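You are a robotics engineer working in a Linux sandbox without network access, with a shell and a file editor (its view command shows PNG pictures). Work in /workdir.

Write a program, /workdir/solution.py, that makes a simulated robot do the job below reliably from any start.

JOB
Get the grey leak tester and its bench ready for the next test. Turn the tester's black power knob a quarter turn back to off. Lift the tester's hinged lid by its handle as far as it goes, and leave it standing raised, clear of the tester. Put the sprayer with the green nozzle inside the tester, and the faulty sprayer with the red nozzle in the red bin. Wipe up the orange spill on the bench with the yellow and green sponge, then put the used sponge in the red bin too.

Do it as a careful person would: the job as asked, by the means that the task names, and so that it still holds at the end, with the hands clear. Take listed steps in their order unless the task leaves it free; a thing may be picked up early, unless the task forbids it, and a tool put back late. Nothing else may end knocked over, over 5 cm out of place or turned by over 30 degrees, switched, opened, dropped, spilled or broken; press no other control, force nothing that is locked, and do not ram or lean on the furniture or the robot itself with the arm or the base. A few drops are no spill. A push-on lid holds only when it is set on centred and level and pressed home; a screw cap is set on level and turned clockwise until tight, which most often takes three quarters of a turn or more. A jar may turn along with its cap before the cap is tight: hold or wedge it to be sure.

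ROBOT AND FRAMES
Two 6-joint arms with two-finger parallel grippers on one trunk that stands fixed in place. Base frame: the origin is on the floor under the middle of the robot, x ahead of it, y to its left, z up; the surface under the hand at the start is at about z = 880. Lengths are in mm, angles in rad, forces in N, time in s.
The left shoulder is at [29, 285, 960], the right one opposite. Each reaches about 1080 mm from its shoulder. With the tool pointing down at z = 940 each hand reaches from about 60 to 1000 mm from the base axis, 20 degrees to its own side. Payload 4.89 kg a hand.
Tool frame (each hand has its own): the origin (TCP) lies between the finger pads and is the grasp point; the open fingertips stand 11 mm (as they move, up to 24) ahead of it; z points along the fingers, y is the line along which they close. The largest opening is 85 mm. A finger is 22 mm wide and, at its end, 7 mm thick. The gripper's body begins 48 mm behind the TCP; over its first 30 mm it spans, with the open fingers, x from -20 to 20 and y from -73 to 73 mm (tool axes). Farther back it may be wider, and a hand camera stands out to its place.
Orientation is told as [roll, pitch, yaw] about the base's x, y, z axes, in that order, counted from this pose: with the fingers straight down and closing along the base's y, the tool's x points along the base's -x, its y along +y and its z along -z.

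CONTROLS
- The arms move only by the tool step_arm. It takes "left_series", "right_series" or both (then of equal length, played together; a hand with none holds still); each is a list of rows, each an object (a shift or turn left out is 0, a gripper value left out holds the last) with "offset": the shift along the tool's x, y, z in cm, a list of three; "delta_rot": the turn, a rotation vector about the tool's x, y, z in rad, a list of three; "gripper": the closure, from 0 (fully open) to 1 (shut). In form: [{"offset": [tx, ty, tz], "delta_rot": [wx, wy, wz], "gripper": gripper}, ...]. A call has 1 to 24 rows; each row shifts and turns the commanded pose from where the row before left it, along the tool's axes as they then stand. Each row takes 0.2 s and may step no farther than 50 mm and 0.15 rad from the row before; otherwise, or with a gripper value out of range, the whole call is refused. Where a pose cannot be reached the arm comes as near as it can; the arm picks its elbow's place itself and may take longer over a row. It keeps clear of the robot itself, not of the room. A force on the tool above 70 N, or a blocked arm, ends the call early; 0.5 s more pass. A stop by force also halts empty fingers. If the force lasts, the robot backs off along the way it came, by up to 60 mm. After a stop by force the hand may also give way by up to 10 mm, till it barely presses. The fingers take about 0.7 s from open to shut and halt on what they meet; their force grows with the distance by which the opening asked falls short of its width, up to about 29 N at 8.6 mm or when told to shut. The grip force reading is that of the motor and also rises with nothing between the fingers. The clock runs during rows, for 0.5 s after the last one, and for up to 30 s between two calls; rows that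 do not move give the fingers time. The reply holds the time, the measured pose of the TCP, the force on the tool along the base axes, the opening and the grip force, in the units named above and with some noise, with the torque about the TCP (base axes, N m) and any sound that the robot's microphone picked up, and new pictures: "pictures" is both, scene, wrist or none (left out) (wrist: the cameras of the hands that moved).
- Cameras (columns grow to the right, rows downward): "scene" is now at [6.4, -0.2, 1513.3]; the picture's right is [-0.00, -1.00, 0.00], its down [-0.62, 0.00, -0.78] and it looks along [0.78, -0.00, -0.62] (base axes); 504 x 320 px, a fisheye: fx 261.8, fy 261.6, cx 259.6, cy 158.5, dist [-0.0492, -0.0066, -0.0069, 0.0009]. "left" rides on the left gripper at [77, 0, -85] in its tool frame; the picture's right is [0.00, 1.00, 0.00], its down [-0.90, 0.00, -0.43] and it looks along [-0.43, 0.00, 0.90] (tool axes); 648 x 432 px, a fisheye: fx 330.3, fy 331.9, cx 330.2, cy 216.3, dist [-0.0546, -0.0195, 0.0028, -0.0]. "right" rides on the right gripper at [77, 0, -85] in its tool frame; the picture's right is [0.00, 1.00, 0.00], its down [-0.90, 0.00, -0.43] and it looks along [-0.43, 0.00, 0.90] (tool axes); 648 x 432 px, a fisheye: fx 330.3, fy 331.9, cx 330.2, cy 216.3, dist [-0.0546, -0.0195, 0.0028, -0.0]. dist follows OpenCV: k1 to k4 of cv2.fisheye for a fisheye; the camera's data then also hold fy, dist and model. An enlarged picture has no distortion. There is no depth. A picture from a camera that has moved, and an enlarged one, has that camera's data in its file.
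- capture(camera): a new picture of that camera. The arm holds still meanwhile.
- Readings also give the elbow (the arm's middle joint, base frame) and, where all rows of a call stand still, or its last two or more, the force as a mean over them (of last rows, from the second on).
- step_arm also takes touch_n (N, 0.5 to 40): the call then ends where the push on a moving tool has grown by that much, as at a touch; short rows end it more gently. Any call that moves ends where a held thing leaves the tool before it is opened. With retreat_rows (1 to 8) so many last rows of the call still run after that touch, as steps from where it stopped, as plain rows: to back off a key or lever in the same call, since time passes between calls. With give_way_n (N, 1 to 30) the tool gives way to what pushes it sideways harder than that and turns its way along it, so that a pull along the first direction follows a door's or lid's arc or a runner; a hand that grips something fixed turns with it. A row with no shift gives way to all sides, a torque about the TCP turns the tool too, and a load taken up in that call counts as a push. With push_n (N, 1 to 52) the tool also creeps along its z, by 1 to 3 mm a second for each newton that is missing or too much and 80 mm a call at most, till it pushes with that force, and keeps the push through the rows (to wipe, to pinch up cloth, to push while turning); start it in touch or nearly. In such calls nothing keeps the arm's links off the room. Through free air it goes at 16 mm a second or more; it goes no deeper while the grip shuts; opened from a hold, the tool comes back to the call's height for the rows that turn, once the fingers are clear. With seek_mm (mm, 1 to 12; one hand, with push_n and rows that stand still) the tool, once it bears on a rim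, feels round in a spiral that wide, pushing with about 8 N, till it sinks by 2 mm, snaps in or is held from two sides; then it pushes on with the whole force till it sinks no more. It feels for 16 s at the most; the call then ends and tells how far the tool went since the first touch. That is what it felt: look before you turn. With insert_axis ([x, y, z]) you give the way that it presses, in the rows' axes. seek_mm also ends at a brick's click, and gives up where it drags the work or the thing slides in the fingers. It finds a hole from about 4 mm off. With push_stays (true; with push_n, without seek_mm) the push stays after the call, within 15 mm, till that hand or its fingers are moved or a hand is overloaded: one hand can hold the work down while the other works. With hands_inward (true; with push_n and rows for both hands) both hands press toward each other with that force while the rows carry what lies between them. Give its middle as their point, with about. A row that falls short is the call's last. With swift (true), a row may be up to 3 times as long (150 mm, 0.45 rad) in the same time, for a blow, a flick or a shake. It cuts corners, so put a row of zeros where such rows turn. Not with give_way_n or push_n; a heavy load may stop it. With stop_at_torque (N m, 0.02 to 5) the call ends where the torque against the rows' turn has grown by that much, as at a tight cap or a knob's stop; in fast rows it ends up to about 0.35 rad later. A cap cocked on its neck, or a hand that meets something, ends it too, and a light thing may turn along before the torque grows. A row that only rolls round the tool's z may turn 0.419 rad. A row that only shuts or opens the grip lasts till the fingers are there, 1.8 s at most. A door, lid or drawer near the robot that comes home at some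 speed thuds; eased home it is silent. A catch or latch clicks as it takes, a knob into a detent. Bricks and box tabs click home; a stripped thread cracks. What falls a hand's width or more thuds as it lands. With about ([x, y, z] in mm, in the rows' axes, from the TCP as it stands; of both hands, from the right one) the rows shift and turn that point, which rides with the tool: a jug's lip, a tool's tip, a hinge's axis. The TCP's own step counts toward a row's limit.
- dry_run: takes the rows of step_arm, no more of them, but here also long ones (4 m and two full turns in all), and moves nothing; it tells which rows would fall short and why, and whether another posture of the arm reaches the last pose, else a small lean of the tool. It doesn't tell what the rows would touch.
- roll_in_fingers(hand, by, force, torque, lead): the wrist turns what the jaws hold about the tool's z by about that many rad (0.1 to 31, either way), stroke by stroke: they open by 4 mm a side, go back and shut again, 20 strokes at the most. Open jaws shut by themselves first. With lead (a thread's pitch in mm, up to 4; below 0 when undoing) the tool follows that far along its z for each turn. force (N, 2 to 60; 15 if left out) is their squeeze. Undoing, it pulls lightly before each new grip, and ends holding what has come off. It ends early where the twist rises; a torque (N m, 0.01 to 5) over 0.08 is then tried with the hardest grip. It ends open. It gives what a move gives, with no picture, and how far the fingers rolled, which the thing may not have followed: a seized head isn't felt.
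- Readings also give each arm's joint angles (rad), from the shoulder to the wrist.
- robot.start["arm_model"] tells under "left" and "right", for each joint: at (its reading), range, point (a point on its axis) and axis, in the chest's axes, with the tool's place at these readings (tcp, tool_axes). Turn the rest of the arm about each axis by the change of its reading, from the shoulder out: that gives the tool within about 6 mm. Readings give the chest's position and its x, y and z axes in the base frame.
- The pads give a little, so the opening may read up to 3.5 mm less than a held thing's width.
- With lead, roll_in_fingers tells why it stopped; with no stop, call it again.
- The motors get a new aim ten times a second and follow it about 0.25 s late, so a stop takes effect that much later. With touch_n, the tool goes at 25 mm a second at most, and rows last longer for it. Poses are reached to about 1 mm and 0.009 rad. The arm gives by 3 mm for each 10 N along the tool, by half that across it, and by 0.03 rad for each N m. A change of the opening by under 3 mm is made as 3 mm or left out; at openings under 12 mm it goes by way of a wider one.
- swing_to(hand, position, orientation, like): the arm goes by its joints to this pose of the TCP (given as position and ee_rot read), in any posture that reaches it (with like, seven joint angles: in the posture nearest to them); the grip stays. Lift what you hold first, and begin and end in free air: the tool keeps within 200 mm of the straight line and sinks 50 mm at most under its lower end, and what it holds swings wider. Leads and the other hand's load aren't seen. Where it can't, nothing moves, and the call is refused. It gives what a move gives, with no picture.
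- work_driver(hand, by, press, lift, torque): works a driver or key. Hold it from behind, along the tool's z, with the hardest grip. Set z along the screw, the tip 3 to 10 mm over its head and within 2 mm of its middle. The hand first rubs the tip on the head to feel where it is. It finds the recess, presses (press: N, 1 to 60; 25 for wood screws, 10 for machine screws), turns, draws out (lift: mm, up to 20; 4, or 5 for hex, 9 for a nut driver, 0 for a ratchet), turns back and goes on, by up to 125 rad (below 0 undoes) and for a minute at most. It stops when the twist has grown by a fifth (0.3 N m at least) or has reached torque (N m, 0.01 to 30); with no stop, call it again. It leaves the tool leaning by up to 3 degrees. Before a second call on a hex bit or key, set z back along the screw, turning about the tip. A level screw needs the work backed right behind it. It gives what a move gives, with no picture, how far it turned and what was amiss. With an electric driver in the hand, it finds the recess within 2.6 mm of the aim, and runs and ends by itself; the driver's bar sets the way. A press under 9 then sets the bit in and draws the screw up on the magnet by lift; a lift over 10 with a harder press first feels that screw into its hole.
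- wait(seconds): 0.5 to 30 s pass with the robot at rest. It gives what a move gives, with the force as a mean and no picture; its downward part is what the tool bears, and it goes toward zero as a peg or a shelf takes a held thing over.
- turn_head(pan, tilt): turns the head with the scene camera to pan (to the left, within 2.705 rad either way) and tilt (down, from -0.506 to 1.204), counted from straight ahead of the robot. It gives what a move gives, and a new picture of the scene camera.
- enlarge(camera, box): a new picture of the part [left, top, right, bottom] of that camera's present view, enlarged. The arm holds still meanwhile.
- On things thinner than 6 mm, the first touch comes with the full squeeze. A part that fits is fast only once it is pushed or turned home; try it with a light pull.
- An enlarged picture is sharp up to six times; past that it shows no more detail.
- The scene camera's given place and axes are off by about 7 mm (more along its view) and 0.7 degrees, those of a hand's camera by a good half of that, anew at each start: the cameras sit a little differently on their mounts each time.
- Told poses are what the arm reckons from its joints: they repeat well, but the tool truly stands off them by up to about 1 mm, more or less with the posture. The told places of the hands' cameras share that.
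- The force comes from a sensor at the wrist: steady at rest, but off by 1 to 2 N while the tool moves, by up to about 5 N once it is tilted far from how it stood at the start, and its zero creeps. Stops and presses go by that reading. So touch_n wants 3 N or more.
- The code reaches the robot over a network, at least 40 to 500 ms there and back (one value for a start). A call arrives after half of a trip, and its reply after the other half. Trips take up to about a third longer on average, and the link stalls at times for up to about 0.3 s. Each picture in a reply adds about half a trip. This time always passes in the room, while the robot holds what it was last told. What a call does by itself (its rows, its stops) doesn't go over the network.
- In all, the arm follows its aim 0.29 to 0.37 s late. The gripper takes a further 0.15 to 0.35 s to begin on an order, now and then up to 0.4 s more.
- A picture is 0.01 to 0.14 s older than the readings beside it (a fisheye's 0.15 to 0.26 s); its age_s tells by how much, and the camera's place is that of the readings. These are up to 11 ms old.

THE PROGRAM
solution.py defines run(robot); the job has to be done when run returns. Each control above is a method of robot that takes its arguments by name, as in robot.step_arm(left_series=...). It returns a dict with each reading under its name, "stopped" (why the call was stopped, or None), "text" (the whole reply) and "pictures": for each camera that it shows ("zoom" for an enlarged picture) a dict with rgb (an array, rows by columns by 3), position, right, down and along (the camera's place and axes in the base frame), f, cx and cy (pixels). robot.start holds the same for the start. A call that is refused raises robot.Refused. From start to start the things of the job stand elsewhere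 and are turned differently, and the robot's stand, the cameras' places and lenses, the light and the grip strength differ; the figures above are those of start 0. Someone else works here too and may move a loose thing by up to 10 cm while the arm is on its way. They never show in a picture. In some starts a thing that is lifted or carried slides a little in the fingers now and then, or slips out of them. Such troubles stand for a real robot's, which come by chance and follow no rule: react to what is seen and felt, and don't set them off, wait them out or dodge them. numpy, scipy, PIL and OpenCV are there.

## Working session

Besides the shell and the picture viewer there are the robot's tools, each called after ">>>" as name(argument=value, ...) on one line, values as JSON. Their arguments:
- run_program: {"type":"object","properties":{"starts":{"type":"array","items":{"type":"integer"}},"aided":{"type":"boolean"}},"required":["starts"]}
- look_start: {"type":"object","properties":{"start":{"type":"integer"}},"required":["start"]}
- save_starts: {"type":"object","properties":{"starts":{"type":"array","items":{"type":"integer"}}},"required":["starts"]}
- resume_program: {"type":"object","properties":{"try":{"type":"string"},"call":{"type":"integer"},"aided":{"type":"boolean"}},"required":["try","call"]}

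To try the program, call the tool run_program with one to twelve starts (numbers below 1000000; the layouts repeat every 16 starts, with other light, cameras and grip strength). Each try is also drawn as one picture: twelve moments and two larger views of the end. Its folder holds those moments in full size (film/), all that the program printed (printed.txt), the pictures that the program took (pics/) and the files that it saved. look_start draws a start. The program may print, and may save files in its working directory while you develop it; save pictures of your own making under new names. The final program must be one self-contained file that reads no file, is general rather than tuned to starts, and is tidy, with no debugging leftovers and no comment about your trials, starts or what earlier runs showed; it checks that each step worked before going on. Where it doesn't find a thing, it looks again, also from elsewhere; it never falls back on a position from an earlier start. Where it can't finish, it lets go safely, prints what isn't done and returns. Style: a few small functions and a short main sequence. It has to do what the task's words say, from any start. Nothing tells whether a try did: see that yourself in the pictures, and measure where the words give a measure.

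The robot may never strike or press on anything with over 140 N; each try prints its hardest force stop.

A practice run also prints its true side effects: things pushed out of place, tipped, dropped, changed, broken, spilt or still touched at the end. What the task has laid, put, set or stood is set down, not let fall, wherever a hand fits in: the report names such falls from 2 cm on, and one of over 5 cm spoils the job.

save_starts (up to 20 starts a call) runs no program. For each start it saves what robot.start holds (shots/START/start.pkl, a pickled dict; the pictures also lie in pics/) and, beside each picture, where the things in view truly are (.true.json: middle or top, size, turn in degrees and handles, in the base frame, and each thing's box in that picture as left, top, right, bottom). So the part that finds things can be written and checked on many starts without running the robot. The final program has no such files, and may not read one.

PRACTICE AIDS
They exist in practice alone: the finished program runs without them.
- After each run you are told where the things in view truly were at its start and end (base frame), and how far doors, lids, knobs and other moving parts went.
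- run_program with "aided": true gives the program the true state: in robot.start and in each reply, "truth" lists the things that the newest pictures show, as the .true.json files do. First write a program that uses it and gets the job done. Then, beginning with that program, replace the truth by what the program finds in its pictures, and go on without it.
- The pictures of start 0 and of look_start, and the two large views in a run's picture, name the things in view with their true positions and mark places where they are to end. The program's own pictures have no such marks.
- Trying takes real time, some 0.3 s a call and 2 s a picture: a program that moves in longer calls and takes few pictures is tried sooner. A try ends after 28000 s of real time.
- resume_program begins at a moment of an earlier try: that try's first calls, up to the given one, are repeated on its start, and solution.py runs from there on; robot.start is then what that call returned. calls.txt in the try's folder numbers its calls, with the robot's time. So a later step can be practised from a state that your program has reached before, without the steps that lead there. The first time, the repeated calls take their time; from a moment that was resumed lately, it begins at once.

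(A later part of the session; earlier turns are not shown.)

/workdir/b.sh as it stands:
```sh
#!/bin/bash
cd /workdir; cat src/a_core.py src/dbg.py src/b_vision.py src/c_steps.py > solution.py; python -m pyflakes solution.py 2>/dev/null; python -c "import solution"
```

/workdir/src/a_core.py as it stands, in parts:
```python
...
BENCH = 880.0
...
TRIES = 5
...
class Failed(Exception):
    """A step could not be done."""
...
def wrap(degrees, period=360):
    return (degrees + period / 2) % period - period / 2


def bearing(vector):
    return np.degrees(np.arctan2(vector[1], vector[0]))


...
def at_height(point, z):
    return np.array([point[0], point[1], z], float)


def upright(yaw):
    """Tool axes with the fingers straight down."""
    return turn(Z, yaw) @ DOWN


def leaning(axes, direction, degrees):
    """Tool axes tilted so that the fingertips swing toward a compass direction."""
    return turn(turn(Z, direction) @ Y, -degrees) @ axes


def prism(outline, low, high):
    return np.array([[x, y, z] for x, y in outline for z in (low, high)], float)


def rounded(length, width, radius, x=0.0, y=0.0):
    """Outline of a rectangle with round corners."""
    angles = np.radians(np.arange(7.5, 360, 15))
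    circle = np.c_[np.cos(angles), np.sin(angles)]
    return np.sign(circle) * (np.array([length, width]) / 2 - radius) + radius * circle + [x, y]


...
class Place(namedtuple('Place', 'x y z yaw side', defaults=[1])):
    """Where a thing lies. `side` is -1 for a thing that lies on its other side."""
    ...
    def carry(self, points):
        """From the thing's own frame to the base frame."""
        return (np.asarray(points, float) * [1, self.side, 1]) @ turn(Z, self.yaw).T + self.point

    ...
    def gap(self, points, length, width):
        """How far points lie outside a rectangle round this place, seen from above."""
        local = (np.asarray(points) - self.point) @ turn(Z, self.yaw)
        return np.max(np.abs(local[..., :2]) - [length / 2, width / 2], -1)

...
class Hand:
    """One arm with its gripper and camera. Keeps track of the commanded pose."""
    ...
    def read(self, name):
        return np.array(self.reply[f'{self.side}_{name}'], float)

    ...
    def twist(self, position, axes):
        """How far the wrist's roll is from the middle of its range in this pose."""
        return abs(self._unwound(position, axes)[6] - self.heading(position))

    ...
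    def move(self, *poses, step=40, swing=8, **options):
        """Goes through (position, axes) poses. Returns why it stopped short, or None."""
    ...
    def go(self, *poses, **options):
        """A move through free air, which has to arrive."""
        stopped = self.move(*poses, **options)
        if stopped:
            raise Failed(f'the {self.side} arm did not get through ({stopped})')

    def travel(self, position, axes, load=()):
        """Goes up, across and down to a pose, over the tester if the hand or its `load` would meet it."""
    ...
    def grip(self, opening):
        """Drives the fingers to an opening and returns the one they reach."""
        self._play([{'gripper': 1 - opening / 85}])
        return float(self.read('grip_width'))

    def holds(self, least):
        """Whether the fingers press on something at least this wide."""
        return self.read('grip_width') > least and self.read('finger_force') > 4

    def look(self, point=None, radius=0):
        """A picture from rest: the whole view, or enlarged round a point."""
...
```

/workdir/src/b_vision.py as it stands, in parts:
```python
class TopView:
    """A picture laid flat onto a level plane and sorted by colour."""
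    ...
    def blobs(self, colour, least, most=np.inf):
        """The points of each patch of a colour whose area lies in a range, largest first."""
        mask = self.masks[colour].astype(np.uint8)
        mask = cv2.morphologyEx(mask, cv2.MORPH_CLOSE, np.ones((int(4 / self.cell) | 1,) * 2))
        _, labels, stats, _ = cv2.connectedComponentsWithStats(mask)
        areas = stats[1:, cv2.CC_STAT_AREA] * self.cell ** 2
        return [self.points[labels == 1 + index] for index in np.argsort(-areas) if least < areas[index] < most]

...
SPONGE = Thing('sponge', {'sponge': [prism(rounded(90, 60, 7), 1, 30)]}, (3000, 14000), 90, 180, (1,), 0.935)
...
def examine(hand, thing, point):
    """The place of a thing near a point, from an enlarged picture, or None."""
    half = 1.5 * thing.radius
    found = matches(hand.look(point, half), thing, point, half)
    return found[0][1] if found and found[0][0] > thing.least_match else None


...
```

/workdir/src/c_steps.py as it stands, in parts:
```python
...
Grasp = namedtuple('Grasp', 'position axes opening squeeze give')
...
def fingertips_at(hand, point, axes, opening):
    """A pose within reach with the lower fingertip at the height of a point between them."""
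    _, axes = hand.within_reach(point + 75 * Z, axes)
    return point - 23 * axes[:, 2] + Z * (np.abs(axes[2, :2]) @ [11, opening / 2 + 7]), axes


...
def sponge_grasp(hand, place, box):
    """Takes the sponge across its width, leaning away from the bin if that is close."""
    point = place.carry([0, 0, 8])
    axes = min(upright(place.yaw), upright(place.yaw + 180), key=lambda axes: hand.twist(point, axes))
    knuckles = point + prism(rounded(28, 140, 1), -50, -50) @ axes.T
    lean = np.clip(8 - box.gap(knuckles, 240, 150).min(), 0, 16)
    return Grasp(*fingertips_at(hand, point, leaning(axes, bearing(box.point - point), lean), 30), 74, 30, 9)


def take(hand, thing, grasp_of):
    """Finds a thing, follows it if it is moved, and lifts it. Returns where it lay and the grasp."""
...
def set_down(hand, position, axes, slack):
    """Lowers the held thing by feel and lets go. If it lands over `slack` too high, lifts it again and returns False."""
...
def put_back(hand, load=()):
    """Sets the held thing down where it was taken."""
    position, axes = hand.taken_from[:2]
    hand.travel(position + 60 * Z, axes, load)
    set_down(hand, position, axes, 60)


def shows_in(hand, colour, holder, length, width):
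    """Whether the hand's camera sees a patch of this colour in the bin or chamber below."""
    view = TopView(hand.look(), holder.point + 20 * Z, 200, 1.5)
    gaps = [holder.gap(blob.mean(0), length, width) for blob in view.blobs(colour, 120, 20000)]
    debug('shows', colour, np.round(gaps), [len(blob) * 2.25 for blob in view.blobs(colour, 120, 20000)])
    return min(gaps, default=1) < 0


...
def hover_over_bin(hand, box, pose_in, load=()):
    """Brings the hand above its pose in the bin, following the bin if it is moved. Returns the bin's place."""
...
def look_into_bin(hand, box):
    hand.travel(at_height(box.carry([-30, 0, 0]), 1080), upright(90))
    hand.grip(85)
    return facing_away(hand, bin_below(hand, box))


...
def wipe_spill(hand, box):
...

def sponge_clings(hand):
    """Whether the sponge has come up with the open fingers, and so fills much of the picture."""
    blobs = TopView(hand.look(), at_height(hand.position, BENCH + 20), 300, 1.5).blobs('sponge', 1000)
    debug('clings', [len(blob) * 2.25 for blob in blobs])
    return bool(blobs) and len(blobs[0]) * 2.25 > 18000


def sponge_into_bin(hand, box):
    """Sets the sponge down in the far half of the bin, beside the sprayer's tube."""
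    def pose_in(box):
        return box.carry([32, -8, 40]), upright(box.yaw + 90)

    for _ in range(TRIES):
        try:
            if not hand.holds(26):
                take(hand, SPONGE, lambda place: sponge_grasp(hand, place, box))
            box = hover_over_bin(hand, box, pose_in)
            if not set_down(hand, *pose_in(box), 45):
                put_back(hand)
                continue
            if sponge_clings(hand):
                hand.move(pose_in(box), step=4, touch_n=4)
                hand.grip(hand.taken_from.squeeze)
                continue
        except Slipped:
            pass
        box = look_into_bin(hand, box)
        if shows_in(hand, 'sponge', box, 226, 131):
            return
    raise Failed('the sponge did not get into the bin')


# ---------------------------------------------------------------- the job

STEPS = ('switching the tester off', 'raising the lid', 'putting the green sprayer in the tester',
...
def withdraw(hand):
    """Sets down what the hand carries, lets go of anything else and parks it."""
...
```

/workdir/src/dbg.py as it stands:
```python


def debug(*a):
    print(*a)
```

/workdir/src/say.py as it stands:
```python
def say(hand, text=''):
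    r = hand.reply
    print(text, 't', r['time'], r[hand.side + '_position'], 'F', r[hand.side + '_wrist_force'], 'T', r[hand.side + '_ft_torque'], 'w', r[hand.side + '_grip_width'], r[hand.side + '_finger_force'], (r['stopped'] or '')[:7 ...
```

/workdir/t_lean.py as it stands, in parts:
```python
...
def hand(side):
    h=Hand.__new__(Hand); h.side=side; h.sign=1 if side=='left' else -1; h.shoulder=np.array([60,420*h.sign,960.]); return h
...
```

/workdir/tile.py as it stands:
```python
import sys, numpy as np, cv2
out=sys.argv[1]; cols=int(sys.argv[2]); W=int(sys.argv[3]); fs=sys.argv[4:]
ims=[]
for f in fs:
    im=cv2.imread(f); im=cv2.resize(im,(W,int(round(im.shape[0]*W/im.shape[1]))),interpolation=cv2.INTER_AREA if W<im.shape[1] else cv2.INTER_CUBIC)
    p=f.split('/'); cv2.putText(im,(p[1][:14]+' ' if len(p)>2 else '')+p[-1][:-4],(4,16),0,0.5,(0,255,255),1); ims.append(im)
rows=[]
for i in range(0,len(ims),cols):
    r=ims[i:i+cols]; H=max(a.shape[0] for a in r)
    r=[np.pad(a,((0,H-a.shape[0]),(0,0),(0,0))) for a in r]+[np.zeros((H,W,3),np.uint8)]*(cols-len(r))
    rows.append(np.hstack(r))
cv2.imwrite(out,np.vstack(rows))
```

```bash
cd /workdir && ls runs/028_start53/pics | grep png | tr '\n' ' '; echo; sed -n 135,185p runs/028_start53/calls.txt | cut -c1-220
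```

```text
000_left.png 000_right.png 000_scene.png 002_left.png 004_right.png 009_left.png 012_zoom.png 015_left.png 019_left.png 023_left.png 027_zoom.png 044_zoom.png 071_left.png 073_zoom.png 077_zoom.png 092_left.png 097_right.png 101_right.png 104_right.png 107_right.png 110_zoom.png 114_right.png 117_right.png 120_zoom.png 125_zoom.png 135_right.png 146_right.png 148_right.png 151_right.png 154_zoom.png 159_right.png 161_zoom.png 164_zoom.png 175_right.png 177_zoom.png 180_zoom.png 191_right.png 194_zoom.png 197_zoom.png 214_zoom.png 218_right.png 226_right.png 231_right.png 233_right.png 
135 258.5 s step_arm
136 262.0 s step_arm
137 264.0 s step_arm
138 266.2 s step_arm
139 268.1 s step_arm
140 272.3 s step_arm
141 273.5 s wait
142 273.8 s capture
143 275.4 s wait
144 275.7 s enlarge
145 280.1 s step_arm
146 281.3 s wait
147 281.6 s enlarge
148 283.2 s step_arm
149 284.8 s step_arm
150 288.3 s step_arm
151 290.2 s step_arm
152 292.7 s step_arm
153 296.4 s step_arm
154 298.7 s step_arm
155 302.0 s step_arm
156 303.3 s wait
157 303.6 s capture
158 305.2 s wait
159 305.4 s enlarge
160 309.1 s step_arm
161 310.4 s wait
162 310.7 s enlarge
163 312.4 s step_arm
164 313.9 s step_arm
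165 317.5 s step_arm
166 319.4 s step_arm
167 321.1 s step_arm
168 323.6 s step_arm
169 327.1 s step_arm
170 332.9 s step_arm
171 338.7 s step_arm
172 344.4 s step_arm
173 350.1 s step_arm
174 352.2 s step_arm
175 355.0 s step_arm
176 356.2 s wait
177 356.4 s enlarge
178 360.5 s step_arm
179 361.7 s wait
180 362.0 s capture
181 367.8 s step_arm
182 369.7 s step_arm
183 371.2 s step_arm
184 372.7 s step_arm
185 374.4 s step_arm
```

View /workdir/runs/028_start53/film.png

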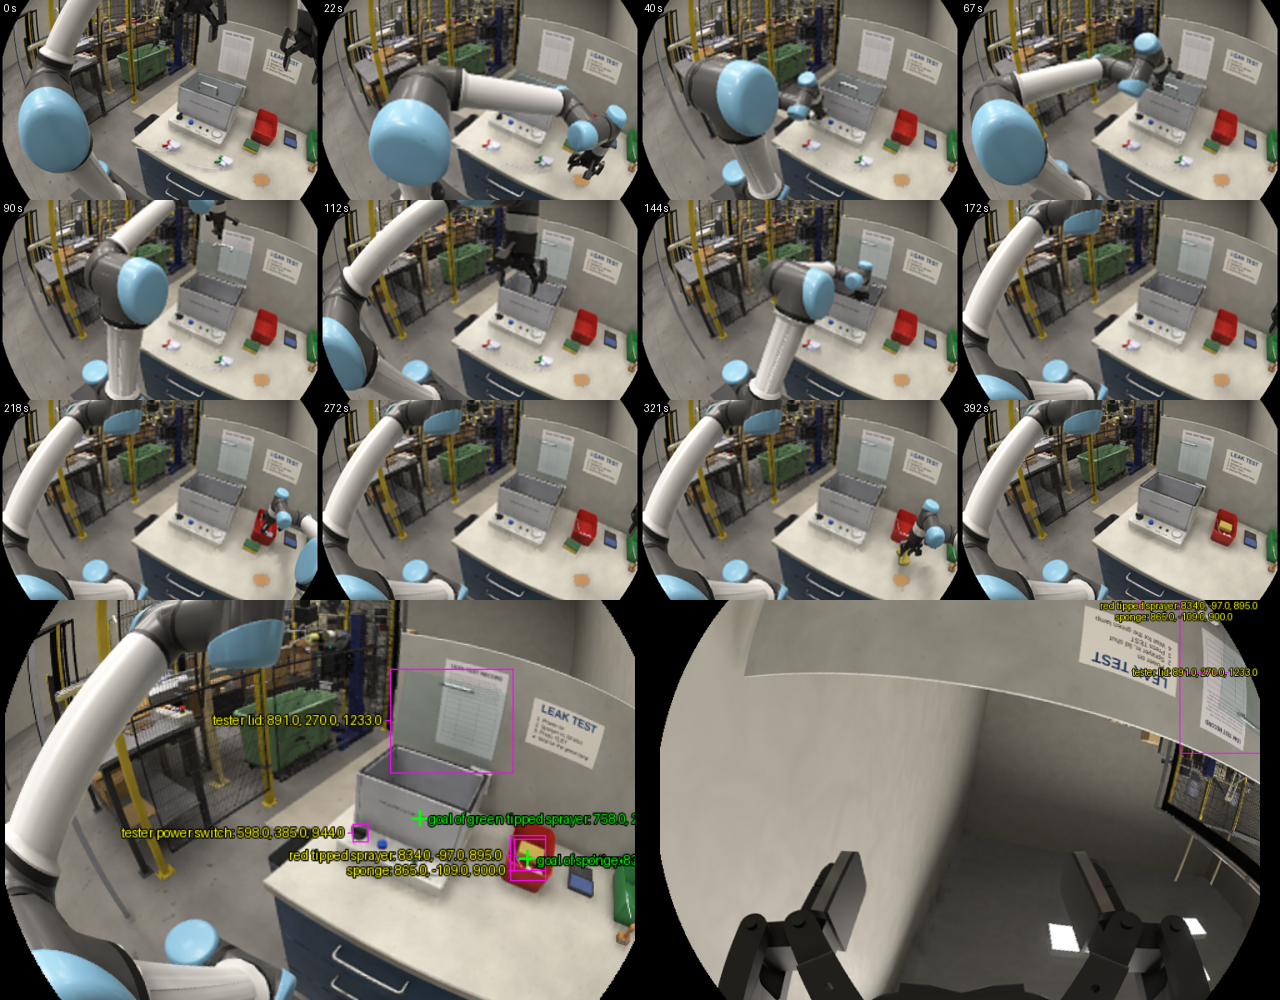

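```bash
cd /workdir && ls runs/028_start61/pics | grep png | tail -8 | tr '\n' ' '; R=runs/028_start53/pics; S=runs/028_start61/pics; python tile.py v/t.png 3 480 $R/164_zoom.png $R/180_zoom.png $R/218_right.png $(ls $S/*.png | tail -6)
```

```text
159_zoom.png 177_zoom.png 180_right.png 189_right.png 196_right.png 205_right.png 209_right.png 211_right.png 
```

View /workdir/v/t.png

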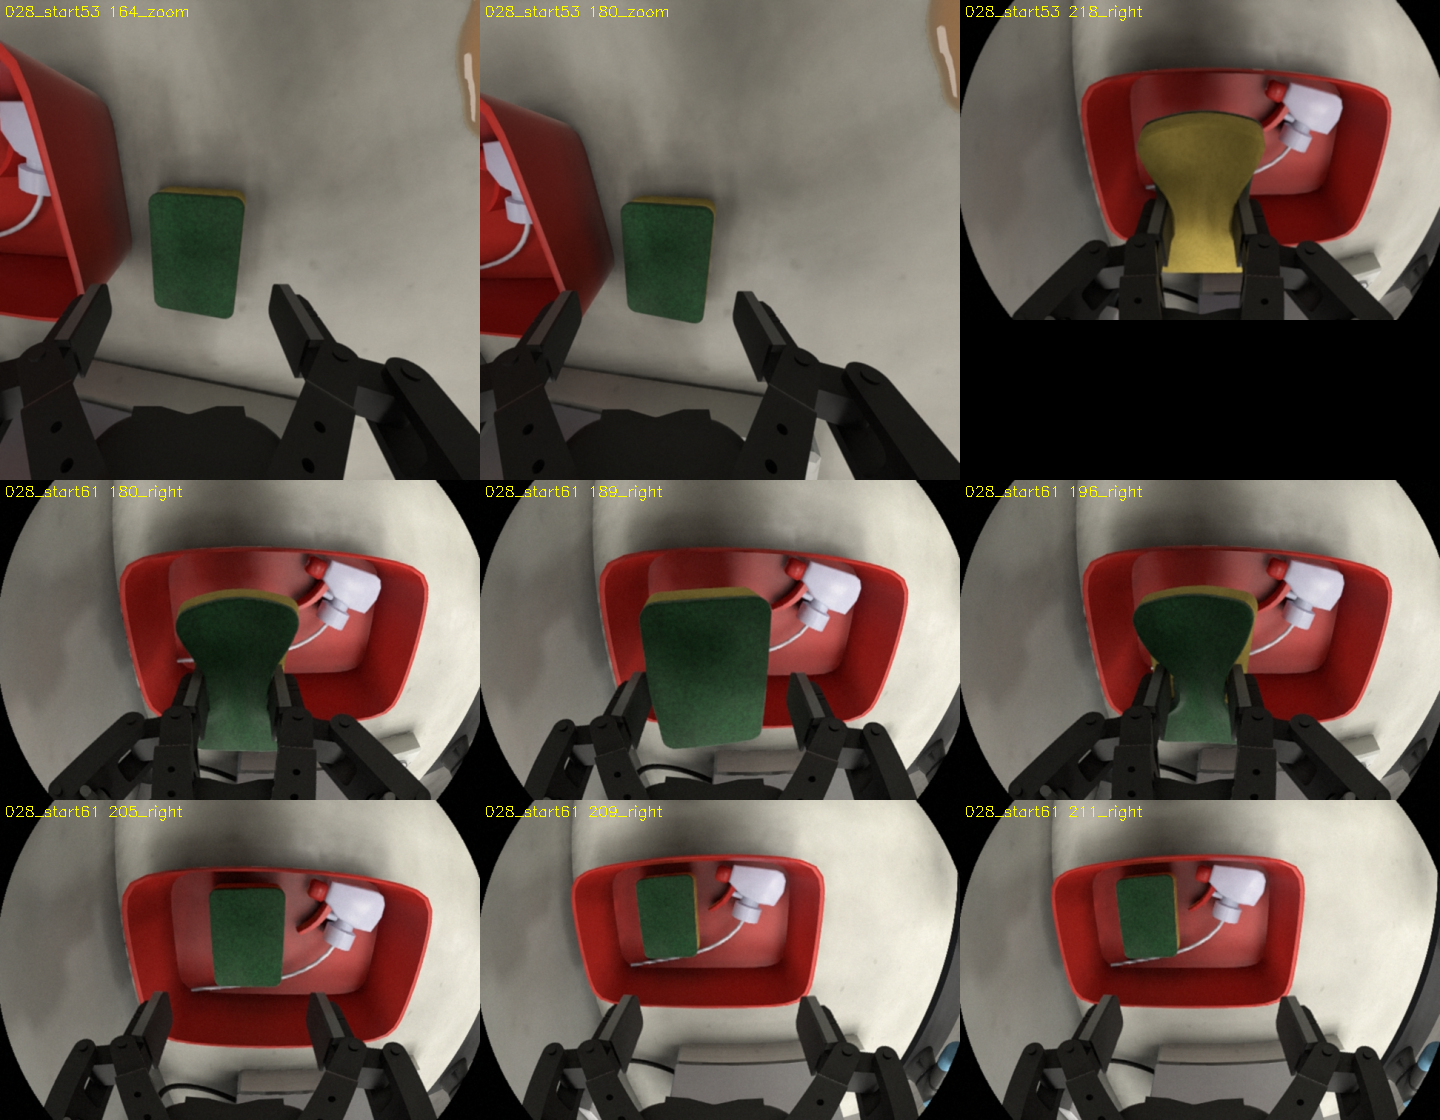

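```bash
cd /workdir && cat src/x2.py | head -60; cat src/say.py; cat mk.sh; sed -n 120,136p runs/028_start53/calls.txt; echo; sed -n 145,168p runs/028_start61/calls.txt; grep calibrate runs/028_start53/printed.txt runs/028_start61/printed.txt | tail -12
```

```text
def area(hand,box):
    view = TopView(hand.look(), box.point + 20 * Z, 300, 1.5)
    return [len(b)*2.25 for b in view.blobs('sponge',1000)]
def run(robot):
    right = Hand(robot, 'right')
    box=Place(936.2,-151.7,880,0)
    position,axes=box.carry([32, -8, 42]), upright(box.yaw + 90)
    for i in range(4):
        right.travel(at_height(position,1030),axes)
        a=area(right,box); print(a)
        if max(a)<12000: break
        right.move((position, axes), step=4, touch_n=4); say(right,'low'); right.look()
        right.grip(30); say(right,'grip'); right.look()
        right.go((right.position+10*Z,axes))
        right.grip(75)


def say(hand, text=''):
    r = hand.reply
    print(text, 't', r['time'], r[hand.side + '_position'], 'F', r[hand.side + '_wrist_force'], 'T', r[hand.side + '_ft_torque'], 'w', r[hand.side + '_grip_width'], r[hand.side + '_finger_force'], (r['stopped'] or '')[:70])
#!/bin/bash
cat "$@" > /workdir/solution.py
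120 237.8 s wait
121 238.0 s capture
122 240.8 s step_arm
123 242.0 s wait
124 242.3 s enlarge
125 243.6 s step_arm
126 246.1 s step_arm
127 247.3 s wait
128 247.6 s capture
129 249.2 s wait
130 249.5 s enlarge
131 253.8 s step_arm
132 255.1 s wait
133 255.3 s enlarge
134 257.0 s step_arm
135 258.5 s step_arm
136 262.0 s step_arm

145 264.6 s enlarge
146 268.3 s step_arm
147 269.4 s wait
148 269.4 s capture
149 275.1 s step_arm
150 276.8 s step_arm
151 278.1 s step_arm
152 279.5 s step_arm
153 281.2 s step_arm
154 283.3 s step_arm
155 284.3 s wait
156 284.4 s capture
157 289.9 s step_arm
158 291.6 s step_arm
159 293.3 s step_arm
160 295.8 s step_arm
161 296.8 s wait
162 296.9 s capture
163 302.5 s step_arm
164 303.9 s step_arm
165 305.1 s step_arm
166 306.5 s step_arm
167 308.0 s step_arm
168 310.1 s step_arm
runs/028_start53/printed.txt:calibrate left [ 0.65  2.17 -3.31] 0.17
runs/028_start53/printed.txt:calibrate left [ 0.86  2.23 -3.36] 0.26
runs/028_start53/printed.txt:calibrate left [ 0.86  2.23 -3.36] 0.26
runs/028_start53/printed.txt:calibrate right [1.83 1.94 0.99] 0.22
runs/028_start53/printed.txt:calibrate right [1.83 1.94 0.99] 0.22
runs/028_start53/printed.txt:calibrate right [1.83 1.94 0.99] 0.22
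runs/028_start61/printed.txt:calibrate left [ 4.73  2.49 -2.61] 1.28
runs/028_start61/printed.txt:calibrate left [ 4.91  2.56 -2.69] 1.52
runs/028_start61/printed.txt:calibrate left [ 4.87  2.55 -2.72] 1.4
runs/028_start61/printed.txt:calibrate right [ 0.18  3.53 -1.66] 0.53
runs/028_start61/printed.txt:calibrate right [ 0.27  3.59 -1.81] 0.53
runs/028_start61/printed.txt:calibrate right [ 0.21  3.52 -1.64] 0.41
```

```bash
cd /workdir && python - <<'EOF'
def sub(path, old, new):
    s = open(path).read()
    assert s.count(old) == 1, (path, old, s.count(old))
    open(path, 'w').write(s.replace(old, new))
c='src/c_steps.py'
sub(c, '''    point = place.carry([0, 0, 8])
    axes = min(upright(place.yaw), upright(place.yaw + 180), key=lambda axes: hand.twist(point, axes))
    knuckles = point + prism(rounded(28, 140, 1), -50, -50) @ axes.T
    lean = np.clip(8 - box.gap(knuckles, 240, 150).min(), 0, 16)
    return Grasp(*fingertips_at(hand, point, leaning(axes, bearing(box.point - point), lean), 30), 74, 30, 9)
''','''    axes = min(upright(place.yaw), upright(place.yaw + 180), key=lambda axes: hand.twist(place.point, axes))
    knuckles = place.point + prism(rounded(28, 140, 1), 0, 0) @ axes.T
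    lean = np.clip(0.55 * (4 - box.gap(knuckles, 240, 150).min()), 0, 14)
    axes = leaning(axes, bearing(box.point - place.point), lean)
    return Grasp(*fingertips_at(hand, place.carry([0, 0, max(8 - lean / 2, 4)]), axes, 30), 74, 30, 9)
''')
EOF
cat > src/x2.py <<'EOF'


def area(hand):
    view = TopView(hand.look(), at_height(hand.position, BENCH + 33), 200, 1.5)
    return [len(b)*2.25 for b in view.blobs('sponge',1000)]
def run(robot):
    right = Hand(robot, 'right')
    box=Place(833.7,-101.4,880,1.1)
    position,axes=box.carry([32, -8, 40]), upright(box.yaw + 90)
    say(right,'start')
    for i in range(4):
        print(i, 'low', area(right))
        for z in (955, 970):
            right.go((at_height(position,z),axes),step=15)
            a=area(right); print(z, a)
        if max(a)<9000: break
        right.move((position, axes), step=4, touch_n=4); say(right,'low')
        right.grip(30); say(right,'grip')
        right.go((right.position+10*Z,axes))
        right.grip(75)
EOF
./mk.sh src/a_core.py src/dbg.py src/b_vision.py src/c_steps.py src/say.py src/x2.py
```

```text
(no output)
```

>>> resume_program(try="028_start61", call=153, aided=true)

```text
start 61: the program ran to its end; ended at 301 s after 22 calls; force stops 0; side effects: none; picture: runs/029_start61/film.png
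truly, at the start (base frame, mm): tester power switch middle [598.0, 385.0, 944.0], turned to 90.0 degrees (shut 0.0, open 90.0); tester lid middle [755.0, 270.0, 1109.0], turned to -0.0 degrees (shut 0.0, open 100.0); green tipped sprayer middle [446.0, 111.0, 891.0], turned -95.0 degrees; red tipped sprayer middle [389.0, 375.0, 891.0], turned -90.0 degrees; red reject bin top [835.0, -100.0, 883.0], turned -90.0 degrees; sponge middle [686.0, -322.0, 896.0]
truly, at the end (base frame, mm): tester power switch middle [598.0, 385.0, 944.0], turned to 0.0 degrees (shut 0.0, open 90.0); tester lid middle [891.0, 270.0, 1233.0], turned to 100.0 degrees (shut 0.0, open 100.0); green tipped sprayer middle [783.0, 274.0, 943.0], turned -125.0 degrees; red tipped sprayer middle [828.0, -97.0, 894.0], turned 175.0 degrees; red reject bin top [833.0, -99.0, 883.0], turned -89.0 degrees; sponge middle [849.0, -106.0, 908.0]; red reject bin middle [833.0, -99.0, 920.0], turned -89.0 degrees; sprayer trigger middle [797.0, -127.0, 896.0], turned to -0.0 degrees (shut 0.0, open 20.0); ink pad middle [870.0, -330.0, 888.0], turned -90.0 degrees; sprayer trigger middle [794.0, 232.0, 944.0], turned to -0.0 degrees (shut 0.0, open 20.0); trigger sprayer middle [758.0, -523.0, 942.0], turned 14.0 degrees
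truly, parts that move: tester power switch turns from 0 (shut) to 90 (open) degrees: 90 at the start, -0 to 90 on the way, 0 at the end; tester lid turns from 0 (shut) to 100 (open) degrees: -0 at the start, -0 to 100 on the way, 100 at the end; sprayer trigger turns from 0 (shut) to 20 (open) degrees: -0 at the start, -0 to -0 on the way, -0 at the end; sprayer trigger turns from 0 (shut) to 20 (open) degrees: -0 at the start, -0 to -0 on the way, -0 at the end; test button slides from 0 (shut) to 4 (open) mm: -0 at the start, -0 to -0 on the way, -0 at the end; top drawer slides from 0 (shut) to 420 (open) mm: 0 at the start, 0 to 0 on the way, 0 at the end; sprayer trigger turns from 0 (shut) to 20 (open) degrees: -0 at the start, -0 to -0 on the way, -0 at the end; middle drawer slides from 0 (shut) to 420 (open) mm: 0 at the start, 0 to 0 on the way, 0 at the end
start t 282.2 [864.6, -108.9, 930.4] F [0.3, 0.0, 0.1] T [-0.01, 0.04, -0.01] w 75.2 0.0 
0 low [6408.0]
955 [8142.75]
970 [10320.75]
low t 291.4 [866.4, -109.0, 920.1] F [0.5, 0.3, 1.1] T [-0.04, 0.0, 0.0] w 75.2 0.3 
grip t 293.1 [866.3, -109.0, 923.2] F [1.0, 0.4, 7.5] T [-0.05, 0.03, -0.01] w 32.8 9.6 
1 low [5411.25]
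955 [6041.25]
970 [6050.25]
```

```bash
cd /workdir && python - <<'EOF'
def sub(path, old, new):
    s = open(path).read()
    assert s.count(old) == 1, (path, old, s.count(old))
    open(path, 'w').write(s.replace(old, new))
c='src/c_steps.py'
s=open(c).read()
i,j=s.index('def sponge_clings(hand):'), s.index('# ---------------------------------------------------------------- the job')
s=s[:i]+'''def sponge_clings(hand):
    """Whether the sponge has come up with the open fingers, and so looks too large for one that lies in the bin."""
    view = TopView(hand.look(), at_height(hand.position, BENCH + 33), 200, 1.5)
    debug('clings', [len(blob) * 2.25 for blob in view.blobs('sponge', 1000)])
    return bool(view.blobs('sponge', 8800))


def sponge_into_bin(hand, box):
    """Sets the sponge down in the far half of the bin, beside the sprayer's tube."""
    def pose_in(box):
        return box.carry([32, -8, 40]), upright(box.yaw + 90)

    for tries_left in reversed(range(TRIES)):
        try:
            if not hand.holds(26):
                take(hand, SPONGE, lambda place: sponge_grasp(hand, place, box))
            box = hover_over_bin(hand, box, pose_in)
            position, axes = pose_in(box)
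            if hand.move((position + 50 * Z, axes), step=5, touch_n=4) or not set_down(hand, position, axes, 45):
                put_back(hand)
                continue
            if tries_left and sponge_clings(hand):
                hand.move((position + 4 * Z, axes), step=4, touch_n=4)
                hand.grip(hand.taken_from.squeeze)
                continue
        except Slipped:
            pass
        box = look_into_bin(hand, box)
        if shows_in(hand, 'sponge', box, 226, 131):
            return
    raise Failed('the sponge did not get into the bin')


'''+s[j:]
open(c,'w').write(s)
EOF
cat > src/x2.py <<'EOF'


def run(robot):
    right = Hand(robot, 'right')
    right.camera_shift=np.array([1.83,1.94,0.99])
    right.chamber=Place(758,270,932,0)
    box=Place(832.3,-102.8,880,0)
    wipe_spill(right, box)
    sponge_into_bin(right, box)
    withdraw(right)
EOF
./mk.sh src/a_core.py src/dbg.py src/b_vision.py src/c_steps.py src/say.py src/x2.py
```

```text
(no output)
```

>>> resume_program(try="028_start53", call=118, aided=true)

```text
start 53: the program ran to its end; ended at 432 s after 106 calls; force stops 0; side effects: sponge was dropped, not set down; sponge was let fall 6 cm into its place; picture: runs/030_start53/film.png
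truly, at the start (base frame, mm): tester power switch middle [598.0, 385.0, 944.0], turned to 90.0 degrees (shut 0.0, open 90.0); tester lid middle [755.0, 270.0, 1109.0], turned to -0.0 degrees (shut 0.0, open 100.0); green tipped sprayer middle [446.0, 111.0, 891.0], turned -95.0 degrees; red tipped sprayer middle [389.0, 375.0, 891.0], turned -90.0 degrees; red reject bin top [835.0, -100.0, 883.0], turned -90.0 degrees; sponge middle [654.0, -51.0, 896.0]
truly, at the end (base frame, mm): tester power switch middle [598.0, 385.0, 944.0], turned to 0.0 degrees (shut 0.0, open 90.0); tester lid middle [891.0, 270.0, 1233.0], turned to 100.0 degrees (shut 0.0, open 100.0); green tipped sprayer middle [782.0, 274.0, 943.0], turned -122.0 degrees; red tipped sprayer middle [838.0, -92.0, 894.0], turned 176.0 degrees; red reject bin top [844.0, -97.0, 883.0], turned -87.0 degrees; sponge middle [878.0, -82.0, 906.0]
truly, parts that move: tester power switch turns from 0 (shut) to 90 (open) degrees: 90 at the start, -0 to 90 on the way, 0 at the end; tester lid turns from 0 (shut) to 100 (open) degrees: -0 at the start, -0 to 100 on the way, 100 at the end; sprayer trigger turns from 0 (shut) to 20 (open) degrees: -0 at the start, -0 to -0 on the way, -0 at the end; sprayer trigger turns from 0 (shut) to 20 (open) degrees: -0 at the start, -0 to -0 on the way, -0 at the end; test button slides from 0 (shut) to 4 (open) mm: -0 at the start, -0 to -0 on the way, -0 at the end; top drawer slides from 0 (shut) to 420 (open) mm: 0 at the start, 0 to 0 on the way, 0 at the end; sprayer trigger turns from 0 (shut) to 20 (open) degrees: -0 at the start, -0 to -0 on the way, -0 at the end; middle drawer slides from 0 (shut) to 420 (open) mm: 0 at the start, 0 to 0 on the way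, 0 at the end
spill [(5868, array([ 478., -173.,  880.]))]
match sponge 650 [0.98, 0.94, 0.92, 0.86] [644.1, -56.2, 880.0, 88.4, 1.0]
match sponge 135.0 [0.98] [647.1, -53.3, 880.0, 85.1, 1.0]
match sponge 135.0 [0.99] [652.2, -53.8, 880.0, 85.6, 1.0]
down [ 0.2  0.2 10. ] stopped in row 13 (right hand): the force on the tool changed by as much as was asked; the commanded pose now lies on the row's line, as far along as the tool got
match sponge 135.0 [0.99] [652.9, -54.4, 880.0, 86.7, 1.0]
down [1.1 0.3 9.9] stopped in row 13 (right hand): the force on the tool changed by as much as was asked; the commanded pose now lies on the row's line, as far along as the tool got
match sponge 135.0 [0.99] [652.7, -54.3, 880.0, 85.6, 1.0]
down [0.2 0.9 9.9] stopped in row 13 (right hand): the force on the tool changed by as much as was asked; the commanded pose now lies on the row's line, as far along as the tool got
match sponge 135.0 [0.99] [652.3, -53.8, 880.0, 85.6, 1.0]
down [ 0.6 -0.1  7.2] stopped in row 13 (right hand): the force on the tool changed by as much as was asked; the commanded pose now lies on the row's line, as far along as the tool got
match sponge 135.0 [0.99] [652.3, -54.0, 880.0, 85.6, 1.0]
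down [ 0.6 -0.3  8.6] stopped in row 13 (right hand): the force on the tool changed by as much as was asked; the commanded pose now lies on the row's line, as far along as the tool got
match sponge 135.0 [0.91] [681.2, -8.2, 880.0, -18.9, 1.0]
match sponge 650 [0.93, 0.93, 0.86] [783.2, -646.9, 880.0, -48.9, 1.0]
match sponge 135.0 [0.95] [792.5, -657.7, 880.0, -48.4, 1.0]
match sponge 135.0 [] []
match sponge 650 [0.95, 0.94, 0.93, 0.88] [573.1, -452.6, 880.0, -22.2, 1.0]
match sponge 135.0 [0.97] [576.5, -453.8, 880.0, -20.5, 1.0]
match sponge 135.0 [0.99] [581.0, -453.4, 880.0, -21.1, 1.0]
down [0. 0. 0.] None
grip 33.2 10.4 359.1
press [480.  -77.1 918.1] [-1.2 -0.5  3.7]
wiped [494.88107203 -77.88777219 918.1       ] [-0.9 -1.9  4. ]
spill []
bin below 0.96 [ 835.7 -103.6  880.    -1.1    1. ]
lower [-0.2  0.4  5.5] [-1.  -0.1  2.9] [ 0.03 -0.14  0.  ] 32.8
lower [0.5 0.4 2.4] [-0.6  0.5  3.9] [-0.03 -0.09 -0.01] 32.8
clings [7580.25]
bin below 0.97 [ 844.2 -101.1  880.     2.1    1. ]
shows sponge [-46.] [6871.5]
```

```bash
cd /workdir && R=runs/030_start53/pics; ls $R | grep png | tr '\n' ' '; python tile.py v/t.png 4 400 $(ls $R/*.png | tail -20); cut -c1-100 runs/030_start53/calls.txt | tail -25
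```

```text
149_right.png 151_right.png 154_right.png 158_zoom.png 162_right.png 164_zoom.png 167_zoom.png 176_zoom.png 185_zoom.png 194_zoom.png 203_zoom.png 212_zoom.png 215_right.png 217_zoom.png 220_zoom.png 224_right.png 226_zoom.png 229_zoom.png 246_zoom.png 250_right.png 258_right.png 263_right.png 265_right.png 200 379.8 s step_arm
201 385.6 s step_arm
202 391.3 s step_arm
203 393.5 s step_arm
204 396.2 s step_arm
205 397.4 s wait
206 397.7 s enlarge
207 401.8 s step_arm
208 403.0 s wait
209 403.2 s capture
210 406.7 s step_arm
211 410.3 s step_arm
212 411.9 s step_arm
213 413.4 s step_arm
214 415.8 s step_arm
215 417.4 s step_arm
216 418.6 s wait
217 418.9 s capture
218 421.0 s step_arm
219 422.5 s step_arm
220 423.8 s wait
221 424.0 s capture
222 425.4 s wait
223 425.6 s capture
224 431.5 s step_arm
```

View /workdir/v/t.png

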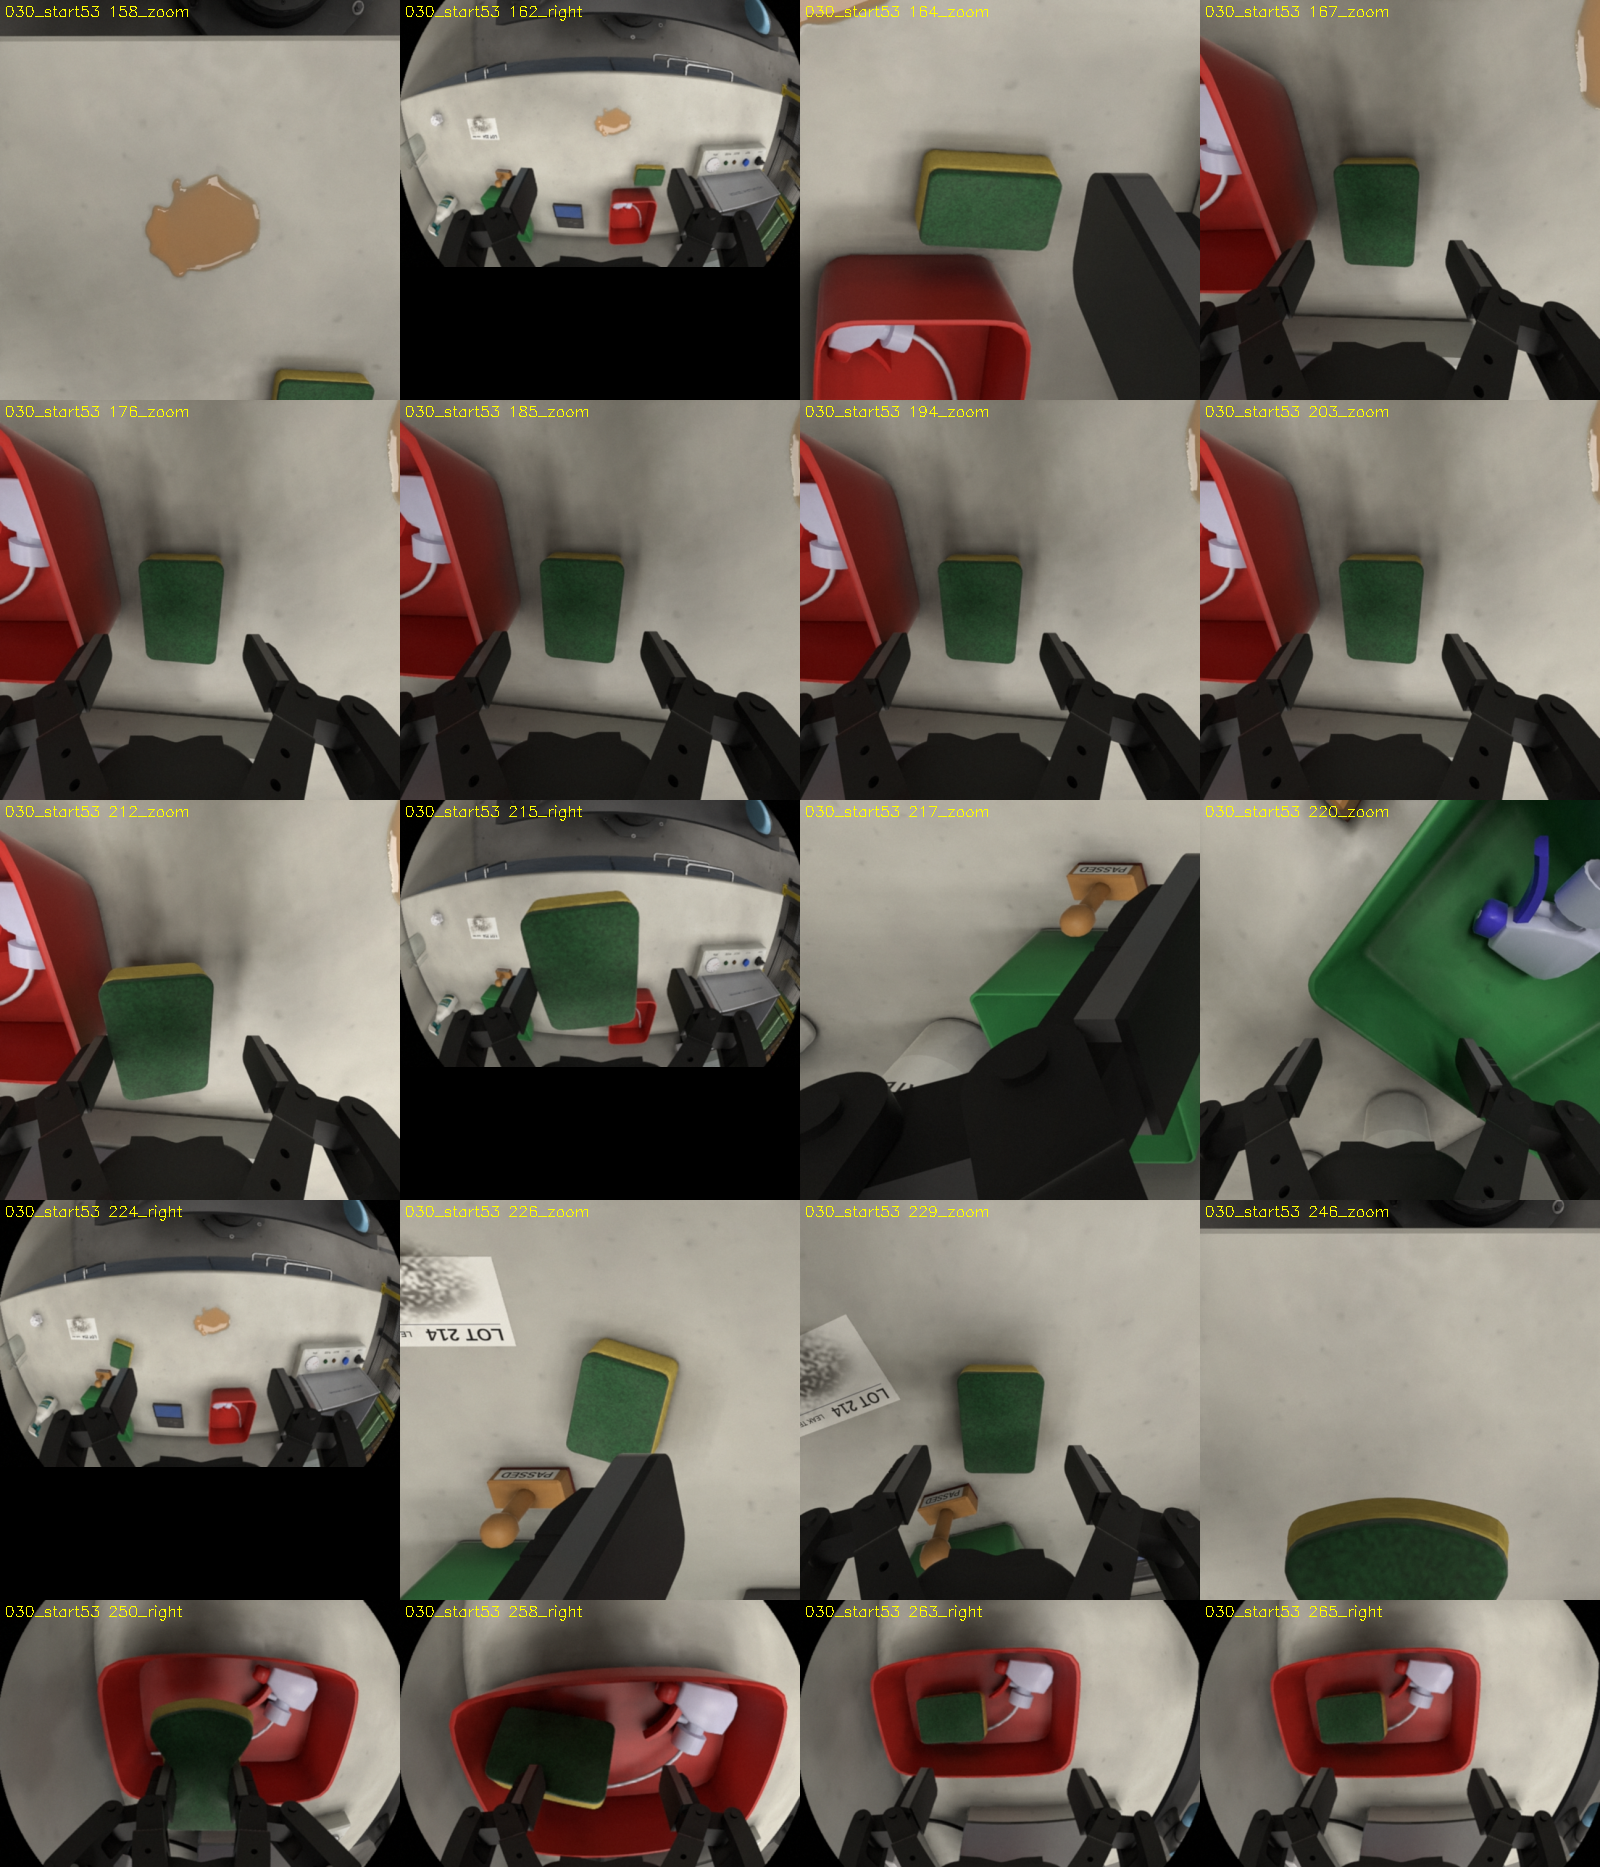

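```bash
cd /workdir && sed -n 112,128p runs/028_start54/calls.txt | tr '\n' ';'; cat > src/x2.py <<'EOF'


def snap(left, point, name):
    cv2.imwrite(f'side_{name}.png', left.look(point, 70)['rgb'][..., ::-1])

def run(robot):
    right, left = Hand(robot, 'right'), Hand(robot, 'left')
    right.camera_shift=np.array([4.53,0.59,-3.87])
    right.chamber=left.chamber=Place(758,220,932,0)
    box=Place(831,-153,880,0)
    place,grasp=take(right, SPONGE, lambda place: sponge_grasp(right, place, box))
    spot=np.array([560,-380,880.])
    axes=upright(90)
    right.travel(spot+80*Z,axes)
    set_down(right, spot+36*Z, axes, 60)
    left.travel(np.array([520,0,1010.]), leaning(upright(-90),-90,70))
    for name,tip,squeeze in (('a',8,30),('b',2.5,30),('c',2.5,42)):
        place=examine(right,SPONGE,spot)
        ax=min(upright(place.yaw), upright(place.yaw + 180), key=lambda a: abs(wrap(bearing(-a[:,0])-90)))
        g=Grasp(*fingertips_at(right, place.carry([0,0,tip]), ax, 30),74,squeeze,9)
        right.travel(g.position+50*Z,g.axes); right.grip(74)
        right.move((g.position,g.axes),step=4,touch_n=6); right.grip(squeeze); say(right,name+' grip')
        snap(left, spot+20*Z, name+'1')
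        right.go((g.position+30*Z,g.axes),step=10); say(right,'lift')
        snap(left, spot+40*Z, name+'2')
        right.move((g.position-9*Z,g.axes),step=2,touch_n=6); right.look(); say(right,'press')
        snap(left, spot+20*Z, name+'3')
        right.go((right.position+9*Z,g.axes)); right.grip(75)
        snap(left, spot+20*Z, name+'4')
        right.go((g.position+60*Z,g.axes)); right.grip(85)
EOF
./mk.sh src/a_core.py src/dbg.py src/b_vision.py src/c_steps.py src/say.py src/x2.py
```

```text
112 216.1 s wait;113 216.3 s capture;114 217.6 s wait;115 217.8 s capture;116 221.9 s step_arm;117 223.0 s wait;118 223.2 s capture;119 225.8 s step_arm;120 227.0 s wait;121 227.2 s enlarge;122 228.3 s step_arm;123 230.7 s step_arm;124 231.9 s wait;125 232.0 s capture;126 233.5 s wait;127 233.7 s enlarge;128 237.2 s step_arm;
```

>>> resume_program(try="028_start54", call=121, aided=true)

```text
start 54: the program ran to its end; ended at 355 s after 91 calls; force stops 0; side effects: sponge was laid on the spill, not wiped over it; picture: runs/031_start54/film.png
truly, at the start (base frame, mm): tester power switch middle [598.0, 335.0, 944.0], turned to 90.0 degrees (shut 0.0, open 90.0); tester lid middle [755.0, 220.0, 1109.0], turned to -0.0 degrees (shut 0.0, open 100.0); green tipped sprayer middle [446.0, 61.0, 891.0], turned -95.0 degrees; red tipped sprayer middle [389.0, 325.0, 891.0], turned -90.0 degrees; red reject bin top [835.0, -150.0, 883.0], turned -90.0 degrees; sponge middle [505.0, -357.0, 896.0]
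truly, at the end (base frame, mm): tester lid middle [891.0, 220.0, 1233.0], turned to 100.0 degrees (shut 0.0, open 100.0); red tipped sprayer middle [836.0, -147.0, 895.0], turned 173.0 degrees; red reject bin top [834.0, -150.0, 883.0], turned -90.0 degrees; sponge middle [555.0, -379.0, 896.0]; rubber stamp middle [670.0, -600.0, 918.0], turned -90.0 degrees; lot card middle [500.0, -650.0, 880.0], turned -90.0 degrees; ink pad middle [870.0, -380.0, 888.0], turned -90.0 degrees; top drawer middle [534.0, 116.0, 711.0], slid to 0.0 (shut 0.0, open 420.0); red reject bin middle [834.0, -150.0, 920.0], turned -90.0 degrees; green sample bin middle [850.0, -620.0, 925.0], turned -90.0 degrees
truly, parts that move: tester power switch turns from 0 (shut) to 90 (open) degrees: 90 at the start, -0 to 90 on the way, 0 at the end; tester lid turns from 0 (shut) to 100 (open) degrees: -0 at the start, -0 to 100 on the way, 100 at the end; sprayer trigger turns from 0 (shut) to 20 (open) degrees: -0 at the start, -0 to -0 on the way, -0 at the end; sprayer trigger turns from 0 (shut) to 20 (open) degrees: -0 at the start, -0 to -0 on the way, -0 at the end; sprayer trigger turns from 0 (shut) to 20 (open) degrees: -0 at the start, -0 to -0 on the way, -0 at the end; test button slides from 0 (shut) to 4 (open) mm: -0 at the start, -0 to -0 on the way, -0 at the end; top drawer slides from 0 (shut) to 420 (open) mm: 0 at the start, 0 to 0 on the way, 0 at the end; middle drawer slides from 0 (shut) to 420 (open) mm: 0 at the start, 0 to 0 on the way, 0 at the end
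match sponge 650 [0.99, 0.93, 0.87, 0.54] [498.4, -354.2, 880.0, 54.4, 1.0]
match sponge 135.0 [0.97] [501.6, -354.1, 880.0, 53.3, 1.0]
match sponge 135.0 [0.98] [501.5, -359.6, 880.0, 54.4, 1.0]
down [0. 0. 0.] None
grip 34.1 10.3 250.4
lower [-0.2  0.2  3.9] [0.3 0.3 2.7] [-0.04  0.03  0.  ] 33.2
match sponge 135.0 [0.99] [559.2, -380.9, 880.0, -90.0, 1.0]
a grip t 279.4 [559.7, -380.8, 914.7] F [1.0, 0.6, 7.2] T [-0.11, 0.11, -0.01] w 34.4 10.3 
lift t 282.2 [559.2, -380.9, 941.8] F [0.7, 0.3, 0.8] T [-0.05, 0.08, 0.01] w 33.2 8.6 
press t 288.8 [559.9, -380.6, 918.1] F [-0.1, 0.1, 4.4] T [-0.03, -0.03, 0.0] w 34.1 9.1 
match sponge 135.0 [0.98] [557.4, -380.7, 880.0, 88.9, 1.0]
b grip t 307.9 [557.8, -380.6, 909.0] F [0.5, 0.6, 7.5] T [-0.13, 0.01, 0.03] w 34.7 11.9 
lift t 310.8 [557.1, -380.4, 936.4] F [-0.1, -0.1, 0.4] T [0.0, -0.03, -0.01] w 34.1 9.9 
press t 317.6 [558.1, -380.5, 910.8] F [0.3, -0.1, 3.9] T [0.05, 0.03, 0.0] w 34.4 10.4 
match sponge 135.0 [0.98] [555.8, -382.3, 880.0, 87.8, 1.0]
c grip t 336.2 [555.8, -382.2, 908.2] F [0.7, -0.4, 5.0] T [0.05, 0.0, 0.01] w 45.0 7.4 
lift t 339.1 [555.4, -382.2, 936.4] F [-0.3, 0.4, 0.4] T [-0.07, -0.04, 0.0] w 44.0 6.4 
press t 346.0 [556.0, -382.0, 908.6] F [0.5, -0.4, 3.9] T [0.06, 0.08, 0.02] w 44.3 7.0
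```

```bash
cd /workdir && python tile.py v/t.png 4 400 $(ls runs/031_start54/side_*.png)
```

```text
(no output)
```

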